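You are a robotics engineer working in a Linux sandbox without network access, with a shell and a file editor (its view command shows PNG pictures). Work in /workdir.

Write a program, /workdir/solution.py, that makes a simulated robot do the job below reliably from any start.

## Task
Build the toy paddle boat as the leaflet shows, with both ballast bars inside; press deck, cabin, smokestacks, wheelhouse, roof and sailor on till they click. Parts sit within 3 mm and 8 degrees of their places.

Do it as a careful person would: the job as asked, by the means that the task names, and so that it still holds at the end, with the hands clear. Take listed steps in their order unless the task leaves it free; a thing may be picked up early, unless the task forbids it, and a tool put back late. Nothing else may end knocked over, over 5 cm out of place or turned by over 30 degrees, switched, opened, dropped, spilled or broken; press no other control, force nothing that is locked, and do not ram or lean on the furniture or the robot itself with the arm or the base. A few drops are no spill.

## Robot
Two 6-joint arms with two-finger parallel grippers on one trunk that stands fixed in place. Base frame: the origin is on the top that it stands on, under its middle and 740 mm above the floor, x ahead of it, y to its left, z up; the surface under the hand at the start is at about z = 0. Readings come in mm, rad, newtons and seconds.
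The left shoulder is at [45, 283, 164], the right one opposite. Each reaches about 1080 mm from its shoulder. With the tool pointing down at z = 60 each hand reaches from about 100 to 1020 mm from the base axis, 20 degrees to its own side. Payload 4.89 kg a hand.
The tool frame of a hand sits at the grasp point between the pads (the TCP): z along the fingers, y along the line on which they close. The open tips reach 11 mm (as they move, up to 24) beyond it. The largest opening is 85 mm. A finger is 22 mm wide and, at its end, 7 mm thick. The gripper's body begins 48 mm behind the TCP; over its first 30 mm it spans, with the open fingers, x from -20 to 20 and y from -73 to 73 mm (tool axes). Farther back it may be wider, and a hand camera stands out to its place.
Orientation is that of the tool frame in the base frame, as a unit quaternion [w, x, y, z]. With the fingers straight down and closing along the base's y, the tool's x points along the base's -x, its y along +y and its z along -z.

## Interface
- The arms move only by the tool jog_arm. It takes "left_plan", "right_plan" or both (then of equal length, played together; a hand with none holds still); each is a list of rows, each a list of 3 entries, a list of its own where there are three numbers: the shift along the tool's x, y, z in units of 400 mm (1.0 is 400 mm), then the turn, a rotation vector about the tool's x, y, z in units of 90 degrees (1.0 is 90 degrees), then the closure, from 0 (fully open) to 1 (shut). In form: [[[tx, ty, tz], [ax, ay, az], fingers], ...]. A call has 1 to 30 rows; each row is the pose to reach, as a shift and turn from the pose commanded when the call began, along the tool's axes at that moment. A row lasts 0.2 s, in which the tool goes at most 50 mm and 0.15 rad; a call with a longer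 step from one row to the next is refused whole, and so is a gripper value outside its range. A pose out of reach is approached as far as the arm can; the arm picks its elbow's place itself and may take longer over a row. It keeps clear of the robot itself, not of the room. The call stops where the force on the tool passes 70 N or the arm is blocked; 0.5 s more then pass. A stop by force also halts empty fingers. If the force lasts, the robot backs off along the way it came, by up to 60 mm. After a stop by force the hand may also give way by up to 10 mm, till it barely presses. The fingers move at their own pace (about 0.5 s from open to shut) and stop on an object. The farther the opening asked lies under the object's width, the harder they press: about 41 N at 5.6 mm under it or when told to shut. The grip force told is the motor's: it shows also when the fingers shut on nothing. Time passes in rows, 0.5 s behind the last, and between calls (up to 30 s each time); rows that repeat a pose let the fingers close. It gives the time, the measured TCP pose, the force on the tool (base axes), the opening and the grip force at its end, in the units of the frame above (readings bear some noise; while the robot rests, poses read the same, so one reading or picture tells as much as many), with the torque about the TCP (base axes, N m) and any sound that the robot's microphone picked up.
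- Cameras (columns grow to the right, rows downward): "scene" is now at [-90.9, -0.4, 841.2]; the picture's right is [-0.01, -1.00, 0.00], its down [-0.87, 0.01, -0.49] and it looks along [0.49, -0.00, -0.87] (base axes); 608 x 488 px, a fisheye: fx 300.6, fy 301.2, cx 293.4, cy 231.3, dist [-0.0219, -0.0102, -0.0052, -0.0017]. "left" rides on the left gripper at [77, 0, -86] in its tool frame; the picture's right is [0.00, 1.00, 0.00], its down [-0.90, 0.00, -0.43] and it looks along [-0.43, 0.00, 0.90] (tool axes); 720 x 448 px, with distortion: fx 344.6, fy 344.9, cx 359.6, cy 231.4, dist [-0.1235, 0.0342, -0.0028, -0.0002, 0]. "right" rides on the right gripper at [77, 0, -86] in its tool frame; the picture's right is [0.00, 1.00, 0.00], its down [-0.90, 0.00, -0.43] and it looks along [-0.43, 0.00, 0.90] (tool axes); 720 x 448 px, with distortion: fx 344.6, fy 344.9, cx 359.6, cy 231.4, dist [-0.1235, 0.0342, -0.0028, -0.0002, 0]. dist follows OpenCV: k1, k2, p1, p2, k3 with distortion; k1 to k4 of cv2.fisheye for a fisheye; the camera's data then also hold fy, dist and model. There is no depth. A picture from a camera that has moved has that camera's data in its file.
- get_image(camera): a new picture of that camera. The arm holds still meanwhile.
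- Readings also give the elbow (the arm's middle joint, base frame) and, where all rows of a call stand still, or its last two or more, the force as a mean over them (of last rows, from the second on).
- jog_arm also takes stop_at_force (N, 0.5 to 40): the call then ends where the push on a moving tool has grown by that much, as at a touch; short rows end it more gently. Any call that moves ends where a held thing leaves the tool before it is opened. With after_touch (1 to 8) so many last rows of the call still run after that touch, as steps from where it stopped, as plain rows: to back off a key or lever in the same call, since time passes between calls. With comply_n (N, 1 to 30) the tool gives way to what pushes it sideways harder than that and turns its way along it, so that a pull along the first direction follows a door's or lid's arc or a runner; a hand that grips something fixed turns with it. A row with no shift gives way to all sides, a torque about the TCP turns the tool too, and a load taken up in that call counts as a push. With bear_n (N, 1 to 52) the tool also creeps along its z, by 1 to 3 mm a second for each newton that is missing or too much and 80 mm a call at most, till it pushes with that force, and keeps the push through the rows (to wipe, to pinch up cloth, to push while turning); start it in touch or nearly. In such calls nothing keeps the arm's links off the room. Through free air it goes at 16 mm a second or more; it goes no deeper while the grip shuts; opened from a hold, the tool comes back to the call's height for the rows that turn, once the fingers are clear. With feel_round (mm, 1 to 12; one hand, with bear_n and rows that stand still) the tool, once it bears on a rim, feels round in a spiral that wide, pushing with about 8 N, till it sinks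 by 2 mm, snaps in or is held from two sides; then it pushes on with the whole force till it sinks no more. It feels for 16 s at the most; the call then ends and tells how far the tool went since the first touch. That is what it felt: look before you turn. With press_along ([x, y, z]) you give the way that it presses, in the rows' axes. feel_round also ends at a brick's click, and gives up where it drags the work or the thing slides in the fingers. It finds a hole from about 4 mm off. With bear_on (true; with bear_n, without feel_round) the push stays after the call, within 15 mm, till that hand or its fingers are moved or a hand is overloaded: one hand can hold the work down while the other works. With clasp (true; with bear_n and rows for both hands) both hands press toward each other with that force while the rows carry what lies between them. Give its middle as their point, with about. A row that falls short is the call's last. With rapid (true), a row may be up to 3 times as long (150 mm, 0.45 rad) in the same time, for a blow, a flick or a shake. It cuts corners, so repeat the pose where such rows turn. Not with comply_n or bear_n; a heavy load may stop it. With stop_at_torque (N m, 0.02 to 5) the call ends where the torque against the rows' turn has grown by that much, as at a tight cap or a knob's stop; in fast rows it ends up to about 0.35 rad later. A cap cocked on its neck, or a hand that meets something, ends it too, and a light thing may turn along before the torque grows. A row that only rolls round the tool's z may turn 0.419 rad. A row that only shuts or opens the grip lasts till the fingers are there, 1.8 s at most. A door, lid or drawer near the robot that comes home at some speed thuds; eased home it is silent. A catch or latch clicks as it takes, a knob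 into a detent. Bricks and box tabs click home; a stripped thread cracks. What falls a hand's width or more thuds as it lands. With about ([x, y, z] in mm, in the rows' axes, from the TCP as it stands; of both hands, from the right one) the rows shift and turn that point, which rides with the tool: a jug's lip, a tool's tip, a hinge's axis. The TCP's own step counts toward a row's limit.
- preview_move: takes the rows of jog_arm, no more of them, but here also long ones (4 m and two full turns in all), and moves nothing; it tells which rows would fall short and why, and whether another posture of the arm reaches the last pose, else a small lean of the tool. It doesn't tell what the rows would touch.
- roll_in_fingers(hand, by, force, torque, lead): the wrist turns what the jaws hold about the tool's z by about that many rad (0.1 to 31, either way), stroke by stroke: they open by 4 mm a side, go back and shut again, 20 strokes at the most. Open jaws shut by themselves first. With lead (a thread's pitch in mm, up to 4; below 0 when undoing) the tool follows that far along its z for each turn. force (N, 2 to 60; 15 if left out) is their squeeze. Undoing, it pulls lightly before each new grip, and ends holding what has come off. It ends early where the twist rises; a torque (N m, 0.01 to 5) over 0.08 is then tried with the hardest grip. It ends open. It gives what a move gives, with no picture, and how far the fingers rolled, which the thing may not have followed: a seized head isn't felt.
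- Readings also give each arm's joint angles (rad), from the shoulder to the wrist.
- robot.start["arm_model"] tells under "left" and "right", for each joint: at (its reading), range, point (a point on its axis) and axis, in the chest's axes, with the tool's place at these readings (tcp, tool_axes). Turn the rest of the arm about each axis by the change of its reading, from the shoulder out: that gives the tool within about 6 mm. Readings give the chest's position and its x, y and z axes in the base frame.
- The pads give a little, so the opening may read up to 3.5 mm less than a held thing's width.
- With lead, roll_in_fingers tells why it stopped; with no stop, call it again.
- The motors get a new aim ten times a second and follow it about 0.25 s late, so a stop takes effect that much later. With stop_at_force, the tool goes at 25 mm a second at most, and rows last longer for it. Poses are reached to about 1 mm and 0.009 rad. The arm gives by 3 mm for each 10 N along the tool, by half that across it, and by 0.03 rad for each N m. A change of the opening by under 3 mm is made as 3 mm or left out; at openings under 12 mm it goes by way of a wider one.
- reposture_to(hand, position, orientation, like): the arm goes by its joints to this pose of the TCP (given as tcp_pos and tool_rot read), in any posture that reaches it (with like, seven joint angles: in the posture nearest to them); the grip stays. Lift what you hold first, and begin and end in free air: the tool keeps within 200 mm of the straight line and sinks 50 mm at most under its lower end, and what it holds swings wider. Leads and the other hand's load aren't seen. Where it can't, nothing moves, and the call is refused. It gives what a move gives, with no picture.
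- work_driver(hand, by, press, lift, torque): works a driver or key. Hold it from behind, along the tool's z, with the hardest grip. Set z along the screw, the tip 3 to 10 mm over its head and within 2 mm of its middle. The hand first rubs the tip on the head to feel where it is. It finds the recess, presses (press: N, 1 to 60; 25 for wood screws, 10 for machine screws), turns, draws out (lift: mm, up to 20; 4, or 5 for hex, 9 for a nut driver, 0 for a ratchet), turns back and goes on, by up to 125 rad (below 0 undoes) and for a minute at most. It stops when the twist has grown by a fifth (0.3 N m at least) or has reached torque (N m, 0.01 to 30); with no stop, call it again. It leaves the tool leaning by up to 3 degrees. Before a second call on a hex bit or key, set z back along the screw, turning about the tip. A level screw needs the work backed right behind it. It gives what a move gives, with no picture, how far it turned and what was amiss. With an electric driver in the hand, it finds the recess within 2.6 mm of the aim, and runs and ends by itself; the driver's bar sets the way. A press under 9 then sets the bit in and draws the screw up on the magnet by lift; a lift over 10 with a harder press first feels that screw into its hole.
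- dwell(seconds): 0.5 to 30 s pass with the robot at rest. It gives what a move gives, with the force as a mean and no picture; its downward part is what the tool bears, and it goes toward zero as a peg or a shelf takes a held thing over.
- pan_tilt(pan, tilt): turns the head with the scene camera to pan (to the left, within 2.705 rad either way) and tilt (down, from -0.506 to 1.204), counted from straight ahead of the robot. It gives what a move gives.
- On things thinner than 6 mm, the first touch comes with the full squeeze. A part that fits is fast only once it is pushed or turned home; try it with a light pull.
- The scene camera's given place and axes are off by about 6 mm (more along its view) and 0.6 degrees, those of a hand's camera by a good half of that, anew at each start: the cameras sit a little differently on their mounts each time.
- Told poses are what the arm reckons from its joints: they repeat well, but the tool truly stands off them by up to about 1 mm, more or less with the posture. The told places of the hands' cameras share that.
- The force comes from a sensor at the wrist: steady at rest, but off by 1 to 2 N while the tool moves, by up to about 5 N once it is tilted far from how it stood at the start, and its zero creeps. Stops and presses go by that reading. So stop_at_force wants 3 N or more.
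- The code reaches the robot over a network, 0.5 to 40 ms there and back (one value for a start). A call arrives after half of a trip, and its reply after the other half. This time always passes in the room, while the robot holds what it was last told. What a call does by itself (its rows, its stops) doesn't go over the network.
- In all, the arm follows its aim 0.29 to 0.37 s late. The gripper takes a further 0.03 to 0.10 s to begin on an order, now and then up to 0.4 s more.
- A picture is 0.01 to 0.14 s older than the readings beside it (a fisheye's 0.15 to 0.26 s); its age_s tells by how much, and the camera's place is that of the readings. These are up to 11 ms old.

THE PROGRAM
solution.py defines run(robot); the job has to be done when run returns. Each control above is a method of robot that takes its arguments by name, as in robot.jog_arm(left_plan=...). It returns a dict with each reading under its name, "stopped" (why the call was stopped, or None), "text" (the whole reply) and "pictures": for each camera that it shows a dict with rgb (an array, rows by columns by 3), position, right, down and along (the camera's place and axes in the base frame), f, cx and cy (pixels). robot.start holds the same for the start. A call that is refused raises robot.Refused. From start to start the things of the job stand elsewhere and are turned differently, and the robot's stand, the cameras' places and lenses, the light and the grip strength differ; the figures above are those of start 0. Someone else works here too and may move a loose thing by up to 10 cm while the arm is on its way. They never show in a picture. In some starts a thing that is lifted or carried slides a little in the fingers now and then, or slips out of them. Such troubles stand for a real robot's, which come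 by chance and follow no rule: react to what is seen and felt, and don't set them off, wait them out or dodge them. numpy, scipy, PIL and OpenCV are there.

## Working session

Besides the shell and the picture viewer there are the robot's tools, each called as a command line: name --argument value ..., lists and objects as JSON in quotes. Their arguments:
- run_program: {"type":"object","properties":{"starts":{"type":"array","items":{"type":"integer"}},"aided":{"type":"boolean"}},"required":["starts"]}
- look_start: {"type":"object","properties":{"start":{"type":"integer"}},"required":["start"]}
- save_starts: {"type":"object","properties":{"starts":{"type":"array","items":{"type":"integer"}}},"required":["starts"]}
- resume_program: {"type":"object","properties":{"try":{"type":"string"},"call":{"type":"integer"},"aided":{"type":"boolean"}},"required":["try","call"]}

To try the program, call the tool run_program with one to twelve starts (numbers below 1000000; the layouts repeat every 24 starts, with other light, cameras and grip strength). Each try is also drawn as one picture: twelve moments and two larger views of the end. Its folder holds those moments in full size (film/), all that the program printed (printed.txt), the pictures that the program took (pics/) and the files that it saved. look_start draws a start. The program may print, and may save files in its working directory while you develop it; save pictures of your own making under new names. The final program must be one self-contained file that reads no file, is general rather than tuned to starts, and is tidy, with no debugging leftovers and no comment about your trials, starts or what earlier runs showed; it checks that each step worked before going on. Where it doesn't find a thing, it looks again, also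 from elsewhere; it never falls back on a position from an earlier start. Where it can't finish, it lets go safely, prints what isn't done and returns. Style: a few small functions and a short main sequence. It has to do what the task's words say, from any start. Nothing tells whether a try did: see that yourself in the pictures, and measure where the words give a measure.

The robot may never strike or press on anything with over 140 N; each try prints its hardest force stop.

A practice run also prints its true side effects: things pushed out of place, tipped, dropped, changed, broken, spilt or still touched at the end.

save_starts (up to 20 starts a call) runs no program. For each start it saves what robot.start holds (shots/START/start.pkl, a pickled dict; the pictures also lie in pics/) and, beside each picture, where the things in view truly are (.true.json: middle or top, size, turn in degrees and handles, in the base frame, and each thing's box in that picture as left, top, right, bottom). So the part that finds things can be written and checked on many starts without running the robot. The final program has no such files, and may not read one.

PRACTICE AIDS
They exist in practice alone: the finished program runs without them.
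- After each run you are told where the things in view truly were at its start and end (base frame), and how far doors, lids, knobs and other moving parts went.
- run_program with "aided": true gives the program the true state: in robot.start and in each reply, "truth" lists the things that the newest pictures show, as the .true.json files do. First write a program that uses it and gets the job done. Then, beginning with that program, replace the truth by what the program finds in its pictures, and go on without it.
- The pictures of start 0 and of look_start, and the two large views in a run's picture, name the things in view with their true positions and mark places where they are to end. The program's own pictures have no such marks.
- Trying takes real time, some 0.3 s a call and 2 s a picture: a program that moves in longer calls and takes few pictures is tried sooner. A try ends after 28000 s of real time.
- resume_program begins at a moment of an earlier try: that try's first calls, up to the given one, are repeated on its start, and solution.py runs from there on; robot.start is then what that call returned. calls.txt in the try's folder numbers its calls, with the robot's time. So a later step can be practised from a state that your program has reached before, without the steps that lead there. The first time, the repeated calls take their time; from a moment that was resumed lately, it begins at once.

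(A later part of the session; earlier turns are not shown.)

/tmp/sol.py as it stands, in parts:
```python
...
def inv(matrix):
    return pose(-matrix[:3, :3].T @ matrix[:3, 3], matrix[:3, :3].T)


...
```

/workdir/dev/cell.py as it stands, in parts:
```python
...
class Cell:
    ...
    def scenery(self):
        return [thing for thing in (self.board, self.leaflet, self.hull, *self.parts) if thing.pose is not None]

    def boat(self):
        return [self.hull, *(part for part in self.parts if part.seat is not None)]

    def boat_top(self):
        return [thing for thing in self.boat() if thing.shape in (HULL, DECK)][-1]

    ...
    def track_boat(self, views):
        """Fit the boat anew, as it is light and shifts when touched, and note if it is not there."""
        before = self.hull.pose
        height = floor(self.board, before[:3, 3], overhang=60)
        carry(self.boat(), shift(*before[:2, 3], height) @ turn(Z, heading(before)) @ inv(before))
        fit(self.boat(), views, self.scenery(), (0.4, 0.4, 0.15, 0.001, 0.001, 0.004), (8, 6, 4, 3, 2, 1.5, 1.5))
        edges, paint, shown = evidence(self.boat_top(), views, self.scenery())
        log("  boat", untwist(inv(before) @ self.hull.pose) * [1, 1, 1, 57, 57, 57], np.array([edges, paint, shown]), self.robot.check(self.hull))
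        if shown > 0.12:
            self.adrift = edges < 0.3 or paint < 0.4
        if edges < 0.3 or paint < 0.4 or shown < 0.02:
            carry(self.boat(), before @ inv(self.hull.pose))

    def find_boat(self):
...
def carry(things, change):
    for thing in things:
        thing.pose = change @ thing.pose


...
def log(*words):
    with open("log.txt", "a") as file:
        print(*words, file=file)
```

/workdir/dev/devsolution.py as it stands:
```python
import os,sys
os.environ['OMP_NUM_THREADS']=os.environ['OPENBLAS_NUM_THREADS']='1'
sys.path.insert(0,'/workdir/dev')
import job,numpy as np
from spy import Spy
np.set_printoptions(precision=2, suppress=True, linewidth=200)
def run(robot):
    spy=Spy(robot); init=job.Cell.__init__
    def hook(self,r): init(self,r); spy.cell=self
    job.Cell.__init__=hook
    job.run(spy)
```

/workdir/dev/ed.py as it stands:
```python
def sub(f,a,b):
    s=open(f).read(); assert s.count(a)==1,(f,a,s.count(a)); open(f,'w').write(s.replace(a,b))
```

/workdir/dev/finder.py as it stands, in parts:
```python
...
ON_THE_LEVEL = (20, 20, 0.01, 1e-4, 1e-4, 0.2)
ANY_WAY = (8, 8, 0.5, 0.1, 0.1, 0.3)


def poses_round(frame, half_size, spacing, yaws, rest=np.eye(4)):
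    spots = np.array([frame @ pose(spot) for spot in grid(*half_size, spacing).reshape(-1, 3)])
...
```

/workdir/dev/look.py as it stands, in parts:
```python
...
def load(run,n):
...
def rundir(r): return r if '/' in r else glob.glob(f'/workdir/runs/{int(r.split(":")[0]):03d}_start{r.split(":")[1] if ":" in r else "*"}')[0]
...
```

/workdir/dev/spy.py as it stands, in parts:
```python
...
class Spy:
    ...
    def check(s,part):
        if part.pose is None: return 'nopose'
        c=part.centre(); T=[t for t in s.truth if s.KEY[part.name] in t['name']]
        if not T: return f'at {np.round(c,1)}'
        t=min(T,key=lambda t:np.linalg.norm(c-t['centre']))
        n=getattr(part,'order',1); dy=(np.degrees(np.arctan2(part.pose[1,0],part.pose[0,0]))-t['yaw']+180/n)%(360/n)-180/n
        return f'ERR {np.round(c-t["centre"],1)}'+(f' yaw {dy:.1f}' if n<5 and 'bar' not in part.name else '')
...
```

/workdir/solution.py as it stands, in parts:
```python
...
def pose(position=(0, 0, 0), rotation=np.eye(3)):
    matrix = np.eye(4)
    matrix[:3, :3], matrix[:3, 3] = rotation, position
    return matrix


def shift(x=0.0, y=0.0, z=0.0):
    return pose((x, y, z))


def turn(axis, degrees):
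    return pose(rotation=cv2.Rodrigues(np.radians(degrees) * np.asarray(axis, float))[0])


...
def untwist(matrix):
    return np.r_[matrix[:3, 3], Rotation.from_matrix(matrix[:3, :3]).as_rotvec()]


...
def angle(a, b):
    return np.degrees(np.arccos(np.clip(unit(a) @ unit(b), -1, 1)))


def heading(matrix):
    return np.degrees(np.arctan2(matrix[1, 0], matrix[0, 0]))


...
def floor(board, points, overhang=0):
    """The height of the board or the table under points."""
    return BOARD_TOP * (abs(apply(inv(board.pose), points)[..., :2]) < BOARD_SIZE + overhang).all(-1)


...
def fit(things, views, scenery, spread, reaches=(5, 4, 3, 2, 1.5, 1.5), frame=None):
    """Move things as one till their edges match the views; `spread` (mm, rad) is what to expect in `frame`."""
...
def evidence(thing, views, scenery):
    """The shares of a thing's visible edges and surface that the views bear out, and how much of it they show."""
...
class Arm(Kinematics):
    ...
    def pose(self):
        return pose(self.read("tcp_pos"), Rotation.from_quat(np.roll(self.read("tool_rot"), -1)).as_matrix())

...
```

```bash
cd /workdir; cat dev/t_slide.py; python dev/t_slide.py 19 2>&1 | head -50; for s in 13 14 15 17 20 23; do echo "== $s"; dev/lg 19:$s | grep -E "grip |down |felt|SETBACK" | sed -E 's/\[[^]]*\] \[/[/' | awk '{printf "%s | ", $0} /down|SETBACK/{print ""}' | sed -E 's/#[0-9]+ //g; s/P[0-9]+ //g; s/ yaw [-0-9.]+//g; s/\| grip [a-z ]+/| /' | cut -c1-170 | head -16; done
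```

```text
"""true in-hand displacement: truth centre vs. grip as believed at the first picture after the pick"""
from look import *
np.set_printoptions(precision=1, suppress=True, linewidth=200)
from spy import Spy
for run in sorted(glob.glob('/workdir/runs/0*')):
    if int(run.split('/')[-1][:3])<int(sys.argv[1]): continue
    grip=None
    for f in sorted(glob.glob(run+'/v_*.pkl')):
        p=pickle.load(open(f,'rb')); w=p['world']
        if not w or not w['load'] or not p['truth']: grip=None; continue
        k=w['load'][0]; part=kit()[k]; r=p['read']; cam=p['cam']
        tool=pose(r[cam+'_tcp_pos'],Rotation.from_quat(np.roll(r[cam+'_tool_rot'],-1)).as_matrix())
        if grip is None: grip=inv(tool)@w['poses'][3+k]
        c=apply(tool@grip,part.shape.centre); T=[t for t in p['truth'] if Spy.KEY[part.name] in t['name']]
        if not T: continue
        t=min(T,key=lambda t:norm(c-t['centre'])); e=t['centre']-c
        if norm(e)>2.2: print(run[-11:],f[-7:-4],part.name,e,'tool',e@tool[:3,:3],'lean',round(angle(tool[:3,2],-Z)))
019_start14 039 deck [-0.3 -1.2 -5.1] tool [ 0.2 -1.3  5.1] lean 0
019_start14 040 deck [-0.4 -0.8 -5.3] tool [ 0.4 -0.8  5.3] lean 1
019_start14 051 cabin [ 0.9 -0.2 -3.8] tool [ 0.2 -0.9  3.8] lean 0
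019_start14 052 cabin [ 0.6 -0.7 -3.9] tool [ 0.7 -0.6  3.9] lean 1
019_start17 109 life ring [-0.4  2.  -1.5] tool [-2.3  0.4  0.9] lean 15
019_start20 089 roof [-0.1  0.3 -2.6] tool [0.6 0.3 2.6] lean 15
019_start20 090 roof [ 0.2  0.1 -2.4] tool [ 0.4 -0.   2.4] lean 15
== 13
grip ballast bar [ 0.35 -0.3 0.25] ERR [ 0.4 -0.4 0.1] | [-0.14 -0.02 -0.11] ERR [ 0.8 -0.1 -0. ] | down [ 0.17 0.44 -0.08] True | 
grip ballast bar [ 0.59 -0.05 0.45] ERR [-1. 0.5 0.2] | [-0.07 -0.2 -0.06] ERR [-0.6 -0.3 -0.2] | down [-0.28 -0.82 -0.03] True | 
grip paddle wheel [ 0.27 -0.11 0.16] ERR [-0. -0.2 -0.2] | [ 0.13 -0.31 0.06] ERR [ 0.9 -0.3 -0.1] | down [0.63 0.25 0.47] False | 
grip deck [ 0.23 -0.75 -0.05] ERR [0.4 0.5 0.4] | [ 0.06 -0.19 -0. ] ERR [0.6 0.5 0.1] | down [ 0.41 -0.14 1.07] True | 
grip cabin [ 0.52 -0.16 0.46] ERR [ 0. -0.2 0.8] | [-0.26 -0.28 -0.18] ERR [0.1 0. 0.3] | down [0.35 0.2 1.91] True | 
grip smokestack [ 0.49 -0.63 0.36] ERR [0.7 0.2 0.3] | [ 0.01 -0.02 -0.01] ERR [ 0.7 -0.4 -0.3] | down [ 0.21 -0.21 -0.04] True | 
grip smokestack [0.03 0.07 0.05] ERR [-0. 0.1 -0.6] | [ 0.03 -0.25 0.05] ERR [-0.9 0.3 -0.5] | down [0.06 0.24 5.88] True | 
felt [ 2.16 -0.56 -1.62] False | [ 0.4 -0.04 0.29] ERR [-0. -0.7 0.1] | grip smokestack [-0.15 0.54 -0.13] ERR [ 0.9 -0.4 0.3] | down [-0.4 0.2 0.27] True | 
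grip smokestack [ 0.04 -0.07 0.03] ERR [ 0. 0.6 -0.5] | [ 0.47 -0.14 0.34] ERR [ 0.6 -0.1 -0.1] | down [-0.49 -0.19 0.73] True | 
grip wheelhouse [ 0.17 -0.29 0.15] ERR [ 0.2 0.2 -0.5] | [ 0.09 -0.11 0.06] ERR [ 0. -0.4 -0.1] | down [0.01 0.23 1.37] True | 
grip roof [-0.15 -0.47 -0.08] ERR [ 0.9 -0.5 -0.2] | [0.02 0.06 0.05] ERR [ 0.9 -0.5 0.3] | down [ 0.6 -0.26 1.85] True | 
grip life ring [ 0.19 -0.18 0.12] ERR [ 0.5 -0.1 0.1] | [-0.12 0.13 -0.1 ] ERR [ 0.6 -0.1 -0.1] | down [-0.4 -0.62 9.93] True | 
felt [-0.8 2.78 -0.27] True | [-0.58 0.04 -0.47] ERR [-0.7 -0.6 -0.1] | grip sailor [-0.28 -0.29 -0.22] ERR [-0.4 -0.3 0.7] | down [ 0.44 -0.3 5.82] True | 
felt [-0.66 -1. 0.02] True | [-0.11 -0.38 -0.07] ERR [0.1 0.2 0.2] | grip mast [ 0.07 -0.13 0.04] ERR [0.7 0.4 0.1] | down [ 0.63 0.24 -0. ] True | 
== 14
grip ballast bar [ 0.59 -0.69 0.44] ERR [-1.3 0.5 -0.2] | [ 0.16 -0.02 0.11] ERR [-1.3 0.8 -0.1] | down [-0.04 -0.15 0.26] True | 
grip ballast bar [ 0.13 -0.52 0.07] ERR [-0.1 1.1 -0.1] | [0.26 0.31 0.18] ERR [-0.4 1.9 -0.2] | down [-0.17 -0.15 0.1 ] True | 
grip paddle wheel [ 0.47 -0.03 0.29] ERR [ 0.3 0.9 -0.3] | [-0.32 -0.12 -0.24] ERR [-0.3 1.6 -0.7] | down [ 0.32 -0.06 0.85] False | 
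grip deck [-0.23 0.1 5.7 ] ERR [ 0.5 1.4 -0.6] | [0.24 0.08 0.04] ERR [ 0.3 1. -0.5] | down [ 0.3 -0.02 0.96] True | 
SETBACK the cabin has been moved | 
grip cabin [ 0.23 -0.32 4.35] ERR [-0.6 -0.1 -0.6] | [-0.2 -0.11 -0.15] ERR [-0.2 0.7 -0.3] | down [ 0.19 -0.16 1.68] True | 
grip smokestack [-0.21 -0.06 -0.15] ERR [-0.3 1.1 -0.6] | [-0.22 -0.29 -0.16] ERR [ 0.3 1.1 -0.5] | down [-0.35 0.03 0.28] True | 
grip smokestack [ 0.15 -0.34 0.12] ERR [-0.1 -0.5 -0.1] | [0.17 0.21 0.13] ERR [ 0.2 -0.6 -0.7] | down [-0.25 -0.55 0.81] True | 
grip smokestack [0.22 0.08 0.17] ERR [ 0.1 0.9 -0.5] | [-0.09 -0.38 -0.05] ERR [ 0.8 1.3 -1.2] | down [0.18 0.34 5.86] True | 
felt [-0.22 -1.56 -1.34] False | [ 0.19 -0.39 0.16] ERR [-0.6 0.7 0.1] | grip wheelhouse [-0.1 -0.06 -0.06] ERR [-0.6 1.1 0.3] | down [-0.13 -0.14 1.69] True | 
grip roof [-0.03 -0.14 0. ] ERR [-0.6 0.6 -0.5] | [ 0.04 -0.09 0.04] ERR [-0.3 0.3 -0.1] | down [ 0.39 -0.3 1.6 ] True | 
grip life ring [ 0.73 -0.38 0.52] ERR [-0.6 0.9 -0.3] | [ 0.18 -0.19 0.12] ERR [-0.7 0.9 -0.1] | down [-0.67 0.12 0.06] True | 
grip sailor [-0.22 -0.87 -0.15] ERR [-1. 0.8 -0. ] | [0.11 0.02 0.09] ERR [-1. -0.2 -0.3] | down [ 0.37 0.07 -0.33] True | 
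grip sailor [-0.26 -0.11 -0.22] ERR [-0.5 0.1 -0.4] | [-0.08 0.04 -0.08] ERR [0.2 1.2 0.2] | down [ 0.58 -0.2 0.91] True | 
grip mast [-0.27 0.08 -0.16] ERR [ 0. 0.3 -0. ] | [-0.2 -0.11 -0.12] ERR [ 0.2 1.1 -0.1] | down [-0.15 -0.03 0.42] True | 
== 15
grip ballast bar [0.32 0.32 0.22] ERR [-0.2 0.1 0.1] | [-0.17 -0.11 -0.1 ] ERR [-0.1 -0.5 -0.4] | down [-0.09 -0.28 0.94] True | 
grip ballast bar [-0.07 0.11 -0.03] ERR [-0.8 -0.1 0.1] | [-0.18 0.35 -0.12] ERR [-0.1 0.2 0.2] | down [0.31 0.69 0.06] True | 
grip paddle wheel [ 0.1 -0.04 0.05] ERR [ 0.2 -0.2 -0.2] | [ 0.45 -0.08 0.28] ERR [-0.5 -0.8 -0.3] | down [-0.16 0.46 -0.38] False | 
grip deck [-0.31 -0.24 -0.1 ] ERR [-0.5 -0.2 0.2] | [-0.08 -0.21 -0.04] ERR [-0.2 -0.1 -0. ] | down [0.16 0.3 1.49] True | 
grip cabin [ 0.61 -0.27 0.41] ERR [-0.5 -0.1 0.4] | [0.19 0.13 0.09] ERR [-0.3 -0.2 -0. ] | down [ 0.22 -0.2 1.24] True | 
grip smokestack [ 0.34 -0.04 0.2 ] ERR [0.2 0.8 0.7] | [ 0.07 -0.3 0.03] ERR [0.3 1. 0.3] | down [ 0.52 -0.58 1.7 ] True | 
grip smokestack [-0.42 -0.71 -0.26] ERR [-0.4 -0.2 0.8] | [-0.01 0.11 -0.01] ERR [-0.2 0. 0.5] | down [0.46 0.12 0.37] True | 
grip smokestack [0.33 0.4 0.19] ERR [-0.3 -0.4 0.7] | [-0.03 -0.03 -0.03] ERR [-0.9 -0.3 0.6] | down [0.49 0.18 2.17] True | 
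grip wheelhouse [-0.4 -0.1 -0.26] ERR [-0.1 0.6 -0.3] | [0.39 0.09 0.25] ERR [ 0.2 0.3 -0.2] | down [-0.41 0.02 1.41] True | 
grip roof [-0.21 -0.15 -0.15] ERR [-0.1 0.7 -0.1] | [0.13 0.05 0.07] ERR [-0.6 0.6 0.1] | down [-0.24 0.29 1.38] True | 
grip life ring [0.09 0.03 0.04] ERR [-0.1 0.4 -0. ] | [ 0.18 -0.17 0.11] ERR [-0.5 0.5 0.3] | down [ 0.04 -0.43 -0.27] True | 
grip sailor [-0.08 0.34 -0.06] ERR [-0.6 0.7 0.3] | [0.09 0.21 0.06] ERR [-0.9 -0.2 -0. ] | down [ 0.11 -0.01 0.49] True | 
grip sailor [ 0.37 -0.14 0.31] ERR [-0.1 -0.3 0.7] | [-0.09 0.05 -0.06] ERR [-0.4 -0.4 0.5] | down [ 0.24 -0.07 5.36] True | 
felt [ 0.14 -0.87 -0.14] True | [ 0.27 -0.47 0.15] ERR [-0.8 -0.2 0.1] | grip mast [0.13 0.1 0.07] ERR [-0. -0.7 -0.3] | down [ 0.22 -0.28 -0.08] True | 
== 17
grip ballast bar [-0.04 -1.02 -0.02] ERR [-0.7 -0.2 0.3] | [-0.02 0.32 -0.03] ERR [-1.3 0.1 0.4] | down [0.27 0.12 0.54] True | 
grip ballast bar [0.54 0.2 0.37] ERR [ 0.2 -0.1 0.3] | [ 0.06 -0.44 0.06] ERR [ 0.6 -0.4 0.1] | down [0.02 0.21 0.01] True | 
grip paddle wheel [ 0.37 -0.11 0.24] ERR [-0.1 -0.6 -0.2] | [-0.28 0.16 -0.24] ERR [ 0.3 -0.4 -0.6] | down [ 0.11 -0.06 0.26] False | 
grip deck [0.17 0.17 0.07] ERR [-0.2 -0.5 0.5] | [-0.03 -0. -0.06] ERR [-0.2 0.4 -0.3] | down [ 0.33 -0.14 1.44] True | 
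grip cabin [-0.03 0.15 -0.02] ERR [-0. -0.3 0.4] | [ 0.01 -0.29 0.03] ERR [-0.2 -0.3 0.2] | down [-0.39 0.64 1.94] True | 
SETBACK the fingers did not get the smokestack | 
grip smokestack [ 0.74 -0.09 0.49] ERR [ 0.7 -0.1 -0.2] | [-0.08 -0.46 -0.02] ERR [ 0.7 -0.7 0.5] | down [ 0.02 -0.43 1.09] True | 
grip smokestack [ 0.57 -0.72 0.37] ERR [ 0.6 -1.1 0.5] | [-0.24 -0.08 -0.17] ERR [ 0.7 -0.5 0.7] | down [ 0.15 -0.52 1.42] True | 
grip wheelhouse [-0.28 -0.28 -0.16] ERR [ 0.8 -0.4 0.6] | [ 0.12 -0.45 0.11] ERR [ 0.2 -0.9 -0.3] | down [0.24 0.07 1.41] True | 
grip roof [ 0.18 -0.72 0.17] ERR [ 0.7 -0.4 -0.1] | [0.38 0.48 0.28] ERR [ 0.2 -0.6 -0.4] | down [-0.39 0.25 1.4 ] True | 
grip life ring [-0.5 -0.54 -0.35] ERR [ 1. -1. 0.1] | [0.29 0.03 0.19] ERR [ 0.5 -0.9 0.4] | down [-0.27 -0.44 0.21] True | 
grip life ring [-0.04 -0.76 -0.01] ERR [-0.1 -0.6 2. ] | [-0.15 -0.44 -0.09] ERR [-0.8 -0.8 1.4] | down [-0.11 0.04 3.78] True | 
grip life ring [ 0.63 -0.15 0.44] ERR [ 0.5 -0.9 0.3] | [0.03 0.01 0.02] ERR [ 0.4 -1.3 0.7] | down [ 0.08 -0.11 2.86] True | 
grip life ring [ 0.32 -1.16 0.25] ERR [-0.8 0.3 1.5] | [-0.28 -0.3 -0.19] ERR [-1.1 -0.1 1.5] | down [-0.78 0.26 3.02] True | 
grip life ring [ 0.03 -0.48 0.03] ERR [ 0.7 -1.7 1. ] | [0.1 0.16 0.07] ERR [ 0.7 -2.1 1.4] | down [ 0.12 -0.04 3.32] True | 
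SETBACK the fingers did not get the life ring | 
== 20
SETBACK the ballast bar slipped out of the fingers | 
grip ballast bar [0.44 0.53 0.29] ERR [-0.1 0. 0.1] | [-0.15 -0.29 -0.11] ERR [-0.6 0.3 -0.5] | down [ 0.1 -0.09 0.14] True | 
grip ballast bar [0.45 0.3 0.33] ERR [-0.3 0.6 -0.5] | [0.06 0.15 0.03] ERR [-0.4 0.3 -0. ] | down [-0.11 0.24 0.06] True | 
grip paddle wheel [0.43 0.19 0.27] ERR [-0.6 0.4 -1. ] | [ 0. 0.16 -0.01] ERR [-0.3 0.4 -1.1] | down [ 0.1 -0.28 -0.46] False | 
grip deck [ 0.25 0.64 -0.08] ERR [-0.2 0.6 0.4] | [ 0.05 -0.12 -0.01] ERR [-0.3 1. -0.1] | down [0.03 0.11 1.25] True | 
grip cabin [0.45 0.16 0.36] ERR [-0.8 -0.2 0.4] | [-0.06 0.17 -0.09] ERR [-0.6 -0. -0.1] | down [-0.2 -0.05 1.49] True | 
SETBACK the smokestack has been moved | 
grip smokestack [ 0.47 -0.02 0.3 ] ERR [ 0.1 -0.4 -0. ] | [0.12 0.27 0.06] ERR [-0.1 -0.6 0.5] | down [0.06 0.19 6.81] True | 
felt [-0.84 -4.11 -1.19] False | [0.23 0.09 0.13] ERR [-0.1 0. 0.5] | grip smokestack [-0.08 0.04 -0.08] ERR [-0. 0.7 0.6] | down [-0.17 0.21 1.42] True | 
grip smokestack [0.67 0.2 0.48] ERR [-0.7 0. 0.5] | [ 0.41 -0.21 0.26] ERR [-0.7 0.4 0.4] | down [ 0.66 -0.22 1.44] True | 
grip wheelhouse [0.52 0.48 0.4 ] ERR [-0.9 0.2 -0.1] | [ 0.1 -0.22 0.1 ] ERR [-0.5 -0.1 0. ] | down [-0.54 -0.1 1.61] True | 
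grip roof [0.99 0.15 0.71] ERR [-0.5 -0.7 1.7] | [0.03 0.17 0.03] ERR [-1. -0.5 1.5] | down [-0.46 -0.29 6.77] True | 
felt [-3.66 1.51 6.27] False | SETBACK the roof does not go into its place | 
grip roof [0.2 0.15 0.16] ERR [-1. 0. 0.7] | [0.14 0.03 0.11] ERR [-1.2 0.1 0.6] | down [ 0.07 -0.68 1.53] True | 
grip roof [-0.08 0.13 -0.07] ERR [ 0.3 0.7 -0.4] | [0.24 0.44 0.17] ERR [-0.9 0.5 -0.6] | grip roof [-0.34 -0.06 -0.22] ERR [-0.4 0.2 0.1] | grip roof [0.02 0.1 0. ] ERR 
felt [-8.09 -0.15 5.12] False | SETBACK the roof does not go into its place | 
== 23
grip ballast bar [0.74 0.31 0.51] ERR [-0.4 -0.3 -0.5] | [0.11 0.01 0.07] ERR [ 0.4 -0.6 -0.1] | down [-0.05 0.53 0.02] True | 
grip ballast bar [0.79 0.26 0.55] ERR [ 0.1 -1.4 0.7] | [-0.01 0.13 -0.01] ERR [-0.3 -1.3 0.1] | down [ 0.3 -0.13 0.45] True | 
grip paddle wheel [-0.01 0.1 0.02] ERR [ 0.3 -1.5 0.2] | [0.04 0.09 0.04] ERR [ 0.3 -1.2 -0.4] | down [ 0.36 -0.25 0.11] False | 
grip deck [0.22 0.1 0.08] ERR [0.2 0.4 0.8] | [ 0.05 -0.08 -0.03] ERR [0.5 0.1 0.3] | down [ 0.19 -0.2 1.63] True | 
grip cabin [0.84 0.03 0.68] ERR [ 0.6 -0.9 0.4] | [ 0.1 -0.06 0.08] ERR [ 0.3 -0.9 0.9] | down [ 0.34 -0.17 1.98] True | 
grip smokestack [ 0.75 -0.11 0.51] ERR [-0. 0.8 0.5] | [0.19 0.01 0.11] ERR [0. 1.3 0.7] | down [ 0.06 -0.52 1.85] True | 
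grip smokestack [-0.17 -0.44 -0.13] ERR [ 1.1 -0.7 -0.9] | [ 0.37 -0.08 0.25] ERR [ 0.3 -0.8 -0.7] | down [-0.01 -0.12 -0.28] True | 
grip smokestack [ 0.31 -0.04 0.22] ERR [ 0.4 -1.2 0.6] | [0.15 0.36 0.11] ERR [ 0.6 -0. 0.8] | down [-0.18 0.15 1.17] True | 
grip wheelhouse [-0.14 0.13 -0.1 ] ERR [ 0.5 -0.8 -0.1] | [-0.23 0.03 -0.18] ERR [-0.1 -0.2 0.5] | down [0.11 0.23 6.74] True | 
felt [0.21 0.13 1.24] True | [1.41 0.48 1.03] ERR [-0. 0.1 -0.1] | grip roof [-0.15 -0.05 -0.11] ERR [-0.2 0.2 -0.3] | down [0.33 0.04 1.57] True | 
grip life ring [-0.27 -0.01 -0.22] ERR [0.4 0.6 0.4] | [-0.05 0.34 -0.05] ERR [0. 0.3 0.4] | down [-0.36 0.09 0.13] True | 
SETBACK no hand can take the life ring | 
grip sailor [ 0.4 -0.75 0.3 ] ERR [0.7 0.1 0.2] | [-0.33 0.06 -0.24] ERR [ 0.2 -0.1 0.2] | down [ 0.16 -0.1 0.16] True | 
grip sailor [0.14 0.36 0.11] ERR [-0.5 0. 1.5] | [-0.15 0.13 -0.11] ERR [ 0. -0. 1.7] | down [-0.53 -0.03 5.36] True | 
felt [-0.73 -0.83 0.16] True | [ 0.36 -0.09 0.21] ERR [-0. 0. 0.7] | grip mast [-0.11 -0.23 -0.07] ERR [ 0.5 -0.1 0.5] | down [-0.25 -0.21 0.23] True | 
```

```bash
cd /workdir; python dev/t_slide.py 13 2>&1 | awk '{k=$1 $3 $4; if (c[k]++<2) print}' | cut -c1-130 | head -60; cat dev/t_grip.py; cat dev/look.py
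```

```text
014_start19 076 wheelhouse [-0.7  2.1 -0.5] tool [-2.1  0.7  0.3] lean 4
014_start19 077 wheelhouse [-1.4  1.7  0.6] tool [-2.1  0.4 -0.8] lean 4
014_start19 078 wheelhouse [-0.1  2.3 -0.2] tool [-2.3  0.1  0. ] lean 4
014_start19 083 wheelhouse [-0.3  2.3  1. ] tool [ 2.3 -0.3 -1. ] lean 0
/017_start1 111 sailor [ 0.3  1.7 -4.1] tool [0.6 0.4 4.4] lean 15
/017_start1 112 sailor [ 0.4  1.5 -4.4] tool [0.6 0.4 4.6] lean 12
018_start11 046 cabin [-0.3 -0.4 -4.5] tool [0.4 0.3 4.5] lean 0
018_start11 047 cabin [-0.8 -0.5 -4. ] tool [0.7 0.8 3.9] lean 3
018_start14 025 ballast bar [-0.2 -2.9  0.4] tool [-2.9 -0.2 -0.4] lean 0
018_start14 026 ballast bar [ 0.1 -2.3  0.1] tool [-2.3  0.1 -0.1] lean 0
018_start14 032 paddle wheel [-0.4  1.  -3.1] tool [ 1.  -0.4  3.1] lean 0
018_start14 033 paddle wheel [-0.5  1.2 -3.4] tool [ 1.2 -0.4  3.4] lean 0
019_start14 039 deck [-0.3 -1.2 -5.1] tool [ 0.2 -1.3  5.1] lean 0
019_start14 040 deck [-0.4 -0.8 -5.3] tool [ 0.4 -0.8  5.3] lean 1
019_start14 051 cabin [ 0.9 -0.2 -3.8] tool [ 0.2 -0.9  3.8] lean 0
019_start14 052 cabin [ 0.6 -0.7 -3.9] tool [ 0.7 -0.6  3.9] lean 1
019_start17 109 life ring [-0.4  2.  -1.5] tool [-2.3  0.4  0.9] lean 15
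019_start20 089 roof [-0.1  0.3 -2.6] tool [0.6 0.3 2.6] lean 15
019_start20 090 roof [ 0.2  0.1 -2.4] tool [ 0.4 -0.   2.4] lean 15
from look import *
import job,types
from spy import Spy
np.set_printoptions(precision=1, suppress=True, linewidth=200)
last=[]
job.log=lambda *a:last.append(a)
stats={}
for run in sorted(glob.glob('/workdir/runs/0*')):
    if int(run.split('/')[-1][:3])<int(sys.argv[1]) or int(run.split('start')[-1])%2!=int(sys.argv[2]): continue
    grip=None
    for f in sorted(glob.glob(run+'/v_*.pkl')):
        p=pickle.load(open(f,'rb')); w=p['world']
        if not w or not w['load'] or not p['truth']: grip=None; continue
        v,things=load(run,int(f[-7:-4])); part=v.load[0]
        if abs(np.linalg.det(things[2].pose)-1)>1e-3: continue
        if grip is None: grip=inv(v.tool)@part.pose
        part.pose=v.tool@grip
        if not v.inside(v.project(part.centre())): continue
        arm=types.SimpleNamespace(load=part,pose=lambda:v.tool,grip=grip)
        cell=types.SimpleNamespace(scenery=lambda:[t for t in things if t.pose is not None],robot=types.SimpleNamespace(check=lambda p:''))
        job.check_grip(cell,arm,v); grip=arm.grip
        c=part.centre(); T=[t for t in p['truth'] if Spy.KEY[part.name] in t['name']]
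        if not T: continue
        t=min(T,key=lambda t:norm(c-t['centre'])); e=(c-t['centre'])@v.tool[:3,:3]
        r=last[-1][2]; stats.setdefault(part.name,[]).append([r.max(),norm(e)])
        if norm(e)>2 or r.argmax(): print(run[-11:],f[-7:-4],part.name,np.round(r*100),'moved',last[-1][3],'err',e)
np.set_printoptions(precision=2)
for k,s in stats.items(): print(k,len(s),np.percentile(s,[0,50,100],axis=0).T.ravel())
"""look.py RUN n n n ...: overlays of the believed world on pictures"""
from show import *
from plan import *
import pickle,sys,glob
def load(run,n):
    p=pickle.load(open(f'{run}/v_{n:03d}.pkl','rb')); w=p['world']; cam=p['cam']
    things=[Thing('board',BOARD),Thing('leaflet',LEAFLET),Thing('hull',HULL),*kit()]
    for t,P in zip(things,w['poses']): t.pose=P
    for t,s in zip(things[3:],w['seats']): t.seat=s
    if cam=='scene': v=View(p)
    else:
        r=p['read']; tool=pose(r[cam+'_tcp_pos'],Rotation.from_quat(np.roll(r[cam+'_tool_rot'],-1)).as_matrix())
        hand=[prism("black", rectangle(*(high - low)[:2] / 2, *(high + low)[:2] / 2), low[2], high[2], at=tool) for low, high in gripper_boxes(r[cam+"_grip_width"]) + [[-0.5], [0.5]]]
        v=View(p,w['mounts'][cam],Shape(*hand).triangles); v.tool=tool; v.balance(things[0])
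    v.p=p; v.load=[things[3+k] for k in w['load']]
    return v,things
def rundir(r): return r if '/' in r else glob.glob(f'/workdir/runs/{int(r.split(":")[0]):03d}_start{r.split(":")[1] if ":" in r else "*"}')[0]
if __name__=='__main__':
    run=rundir(sys.argv[1]); ims=[]
    for a in sys.argv[2:]:
        n,*f=a.split(':'); v,things=load(run,int(n)); known=[t for t in things if t.pose is not None]
        if f:
            t=things[int(f[0])+3]; k=3 if t.shape.radius<35 else 2 if t.shape.radius<60 else 1
            im=overlay(v,[t],k,known,t.centre(),(450,400))
        else: im=overlay(v,[t for t in known if t.name not in('leaflet',) and v.inside(v.project(t.centre())) and apply(inv(v.pose),t.centre())[2]>30],1,known)
        cv2.putText(im,n,(5,20),0,0.7,(0,0,255),2); ims.append(im)
    mosaic(ims,4 if f else 2,'/workdir/v/a.png')
```

```bash
cd /workdir; cp dev/devsolution.py solution.py; cat dev/ed.py; python - <<'E'
import sys; sys.path.insert(0,'dev')
from ed import sub
sub('dev/cell.py','''        """Fit the boat anew, as it is light and shifts when touched, and note if it is not there."""
        before = self.hull.pose
        height = floor(self.board, before[:3, 3], overhang=60)
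        carry(self.boat(), shift(*before[:2, 3], height) @ turn(Z, heading(before)) @ inv(before))
        fit(self.boat(), views, self.scenery(), (0.4, 0.4, 0.15, 0.001, 0.001, 0.004), (8, 6, 4, 3, 2, 1.5, 1.5))
        edges, paint, shown = evidence(self.boat_top(), views, self.scenery())
        log("  boat", untwist(inv(before) @ self.hull.pose) * [1, 1, 1, 57, 57, 57], np.array([edges, paint, shown]), self.robot.check(self.hull))
        if shown > 0.12:
            self.adrift = edges < 0.3 or paint < 0.4
        if edges < 0.3 or paint < 0.4 or shown < 0.02:
            carry(self.boat(), before @ inv(self.hull.pose))
''','''        """Fit the boat anew, as it shifts when touched and may ride up on a chock, and note if it is not there."""
        before, fits = self.hull.pose, []
        level = shift(*before[:2, 3], floor(self.board, before[:3, 3], overhang=60)) @ turn(Z, heading(before))
        for start, spread in ((level, NUDGED), (before, TIPPED if len(views) > 1 else NUDGED)):
            self.put_boat(start)
            fit(self.boat(), views, self.scenery(), spread, (8, 6, 4, 3, 2, 1.5, 1.5))
            if not fits or angle(self.hull.pose[:3, 2], Z) > 2:
                fits.append((*evidence(self.boat_top(), views, self.scenery()), self.hull.pose))
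        edges, paint, shown, where = fits[-1] if fits[-1][0] > fits[0][0] + 0.05 else fits[0]
        lost = edges < 0.3 or paint < 0.4
        self.put_boat(before if lost or shown < 0.02 else where)
        self.adrift = lost if shown > 0.12 else self.adrift
        log("  boat", untwist(inv(before) @ where) * [1, 1, 1, 57, 57, 57], np.array([edges, paint, shown]), [round(f[0], 2) for f in fits[:-1]] or "", self.robot.check(self.hull))

    def put_boat(self, where):
        carry(self.boat(), where @ inv(self.hull.pose))
''')
sub('dev/finder.py','''ANY_WAY = (8, 8, 0.5, 0.1, 0.1, 0.3)
''','''ANY_WAY = (8, 8, 0.5, 0.1, 0.1, 0.3)
NUDGED = (0.4, 0.4, 0.15, 0.001, 0.001, 0.004)
TIPPED = (2, 2, 2, 0.04, 0.02, 0.02)
''')
E
cat > dev/t_boat.py <<'E'
"""t_boat.py RUN:START n,n n,n: track_boat from the believed world"""
from look import *
import cell as C,types
from spy import Spy
np.set_printoptions(precision=2, suppress=True, linewidth=200)
C.log=print
run=rundir(sys.argv[1])
for a in sys.argv[2:]:
    vs=[load(run,int(n)) for n in a.split(',')]; things=vs[-1][1]
    c=C.Cell.__new__(C.Cell); c.board,c.leaflet,c.hull,*c.parts=things; c.adrift=False
    s=Spy.__new__(Spy); s.truth=vs[-1][0].p['truth']; c.robot=s
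    c.track_boat([v for v,_ in vs]); print('tilt',angle(c.hull.pose[:3,2],Z))
E
cd dev; python t_boat.py 19:20 95,96 102,103 110,111 83,84 74,75 100 101; ./lg 19:20 | grep -E "examine" | head -24 | cut -c1-70
```

```text
def sub(f,a,b):
    s=open(f).read(); assert s.count(a)==1,(f,a,s.count(a)); open(f,'w').write(s.replace(a,b))
  boat [-2.45  1.95 -0.03 -0.1  -0.06  0.83] [0.4  0.92 0.29]  ERR [-0.5  2.  -2.9] yaw 0.4
tilt 0.11587141217530934
  boat [ 0.39 -2.91  3.41 -3.89  0.09 -0.28] [0.75 0.95 0.29] [np.float64(0.52)] ERR [-0.2  0.9  0.3] yaw 0.4
tilt 4.0544483506448294
  boat [-3.52 -2.34 -0.96 -1.92 -0.27 -0.14] [0.3  0.91 0.28] [np.float64(0.24)] ERR [-1.   4.9 -3.6] yaw -1.5
tilt 2.078976935564132
  boat [ 0.4  -0.29  0.06 -0.03  0.    0.04] [0.67 0.9  0.23]  ERR [0.1 0.2 0.2] yaw 0.5
tilt 0.01696935486165649
  boat [ 0.28  1.09 -0.27  0.03 -0.04 -0.09] [0.7  0.84 0.33]  ERR [-0.6  1.2 -0.1] yaw 0.4
tilt 0.06048310917688868
  boat [-0.03  0.75 -0.36 -0.03  0.01  0.11] [0.49 0.94 0.16]  ERR [-1.7  1.7 -3.1] yaw 0.7
tilt 0.14835466866163402
  boat [ 0.01  1.19  0.09  0.02 -0.01  0.55] [0.29 0.93 0.16]  ERR [-1.7  1.7 -3.1] yaw 0.7
tilt 0.14835466866163402
#58 P15 P16 examine ballast bar 0.92 ERR [-0.7 0.6 -0. ] seat None
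#79 P20 P21 examine ballast bar 0.98 ERR [ 0.2 0.5 -0. ] seat None
#104 examine ballast bar 0.97 ERR [-1.2 0.6 -0. ] seat 0
#110 examine ballast bar 0.86 ERR [-0.6 0.5 -0. ] seat None
#134 examine ballast bar 0.96 ERR [-0.9 0.2 -0.2] seat 1
#141 P34 P35 examine paddle wheel 0.64 ERR [-0.6 0.7 -0.2] seat None
#165 examine paddle wheel 0.69 ERR [-0.3 0.7 0.5] seat 0
#172 P41 P42 examine deck 0.72 ERR [-0. 0.6 -0.5] yaw -0.2 seat None
#196 examine deck 0.7 ERR [-0.2 0.9 -0.1] yaw 0.5 seat 0
#208 P48 P49 examine cabin 0.74 ERR [-0.5 -0.3 -0.1] yaw 0.3 seat None
#232 examine cabin 0.67 ERR [-0.5 -0.1 0.7] yaw 0.5 seat 0
#246 P55 P56 examine smokestack 0.82 ERR [-0. -0.3 -0.1] seat None
#256 P58 P59 examine smokestack 0.86 ERR [-0.8 0.5 -0.1] seat None
#262 P60 P61 examine smokestack 0.82 ERR [ 0.1 0.3 -0.1] seat None
#290 examine smokestack 0.84 ERR [-0.5 0.4 -0.3] seat None
#316 examine smokestack 0.78 ERR [-0.7 0.6 -0.2] seat 0
#329 P72 P73 examine smokestack 0.83 ERR [-0.5 -0.1 -0.1] seat None
#354 examine smokestack 0.87 ERR [-0.1 0.6 0.2] seat 1
#365 P79 P80 examine wheelhouse 0.69 ERR [-0.6 -0.2 -0.1] yaw 0.5 seat
#389 examine wheelhouse 0.67 ERR [-0. 0.4 -0.7] yaw 0.4 seat 0
#401 P86 P87 examine roof 0.67 ERR [ 0.1 0.9 -0.6] yaw 1.8 seat None
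#435 P93 P94 examine roof 0.67 ERR [-0.4 0.3 -0.3] yaw 0.7 seat None
#450 P97 P98 examine roof 0.82 ERR [-0.2 0. -0.3] yaw 0.8 seat None
#497 P108 P109 examine roof 0.66 ERR [-0.1 0.4 -0.3] yaw 0.2 seat None
```

```bash
cd /workdir; python - <<'E'
import sys; sys.path.insert(0,'dev')
from ed import sub
sub('dev/cell.py','''        for start, spread in ((level, NUDGED), (before, TIPPED if len(views) > 1 else NUDGED)):
''','''        perched = [(level @ shift(z=38) @ turn(X, roll) @ shift(z=-35), TIPPED) for roll in (-4, 4) if len(views) > 1]
        for start, spread in [(level, NUDGED), (before, NUDGED), *perched]:
''')
sub('dev/cell.py','''            if not fits or angle(self.hull.pose[:3, 2], Z) > 2:
                fits.append((*evidence(self.boat_top(), views, self.scenery()), self.hull.pose))
        edges, paint, shown, where = fits[-1] if fits[-1][0] > fits[0][0] + 0.05 else fits[0]
''','''            if not fits or angle(self.hull.pose[:3, 2], Z) > 2.5:
                edges, paint, shown = evidence(self.boat_top(), views, self.scenery())
                fits.append((edges - 0.05 * len(fits[:1]), paint, shown, self.hull.pose))
        edges, paint, shown, where = max(fits, key=first)
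''')
sub('dev/cell.py','''[round(f[0], 2) for f in fits[:-1]] or ""''','''np.array([f[0] for f in fits]) if len(fits) > 1 else ""''')
E
cd dev; time python t_boat.py 19:20 95,96 102,103 110,111 118,119 83,84 74,75 29,30 37,38 
```

```text
  boat [-3.18  0.07  4.41 -3.99 -0.    0.88] [0.7  0.95 0.29] [0.4  0.7  0.36] ERR [-0.4  0.9  1.5] yaw 0.4
tilt 4.022930887875051
  boat [ 0.36 -2.97  3.42 -3.96  0.12 -0.3 ] [0.71 0.95 0.29] [0.52 0.71] ERR [-0.2  0.8  0.3] yaw 0.4
tilt 4.124458828717092
  boat [-3.76 -3.73 -0.32 -3.85  0.21 -0.4 ] [0.26 0.91 0.28] [0.24 0.26] ERR [ 0.1  8.7 -2.6] yaw -1.4
tilt 0.12965033895453243
  boat [ 0.24 -3.23  3.66 -4.5   0.3  -0.18] [0.69 0.94 0.27] [0.49 0.69 0.46] ERR [0.5 0.9 0.9] yaw 0.2
tilt 4.557034089371152
  boat [ 0.4  -0.29  0.06 -0.03  0.    0.04] [0.67 0.9  0.23]  ERR [0.1 0.2 0.2] yaw 0.5
tilt 0.01696935486165649
  boat [ 0.28  1.09 -0.27  0.03 -0.04 -0.09] [0.7  0.84 0.33]  ERR [-0.6  1.2 -0.1] yaw 0.4
tilt 0.06048310918291458
  boat [-0.52 -0.03  0.35  0.02  0.07 -0.1 ] [0.62 0.99 0.56]  ERR [-0.1 -0.5  0.3] yaw 0.3
tilt 0.07034609471418382
  boat [-0.02  0.01  0.01  0.    0.01 -0.02] [0.42 0.74 0.4 ]  ERR [-0.5  0.  -0.1] yaw 0.3
tilt 0.003506072701805168
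real	0m22.762s
user	0m41.596s
sys	0m0.267s
```

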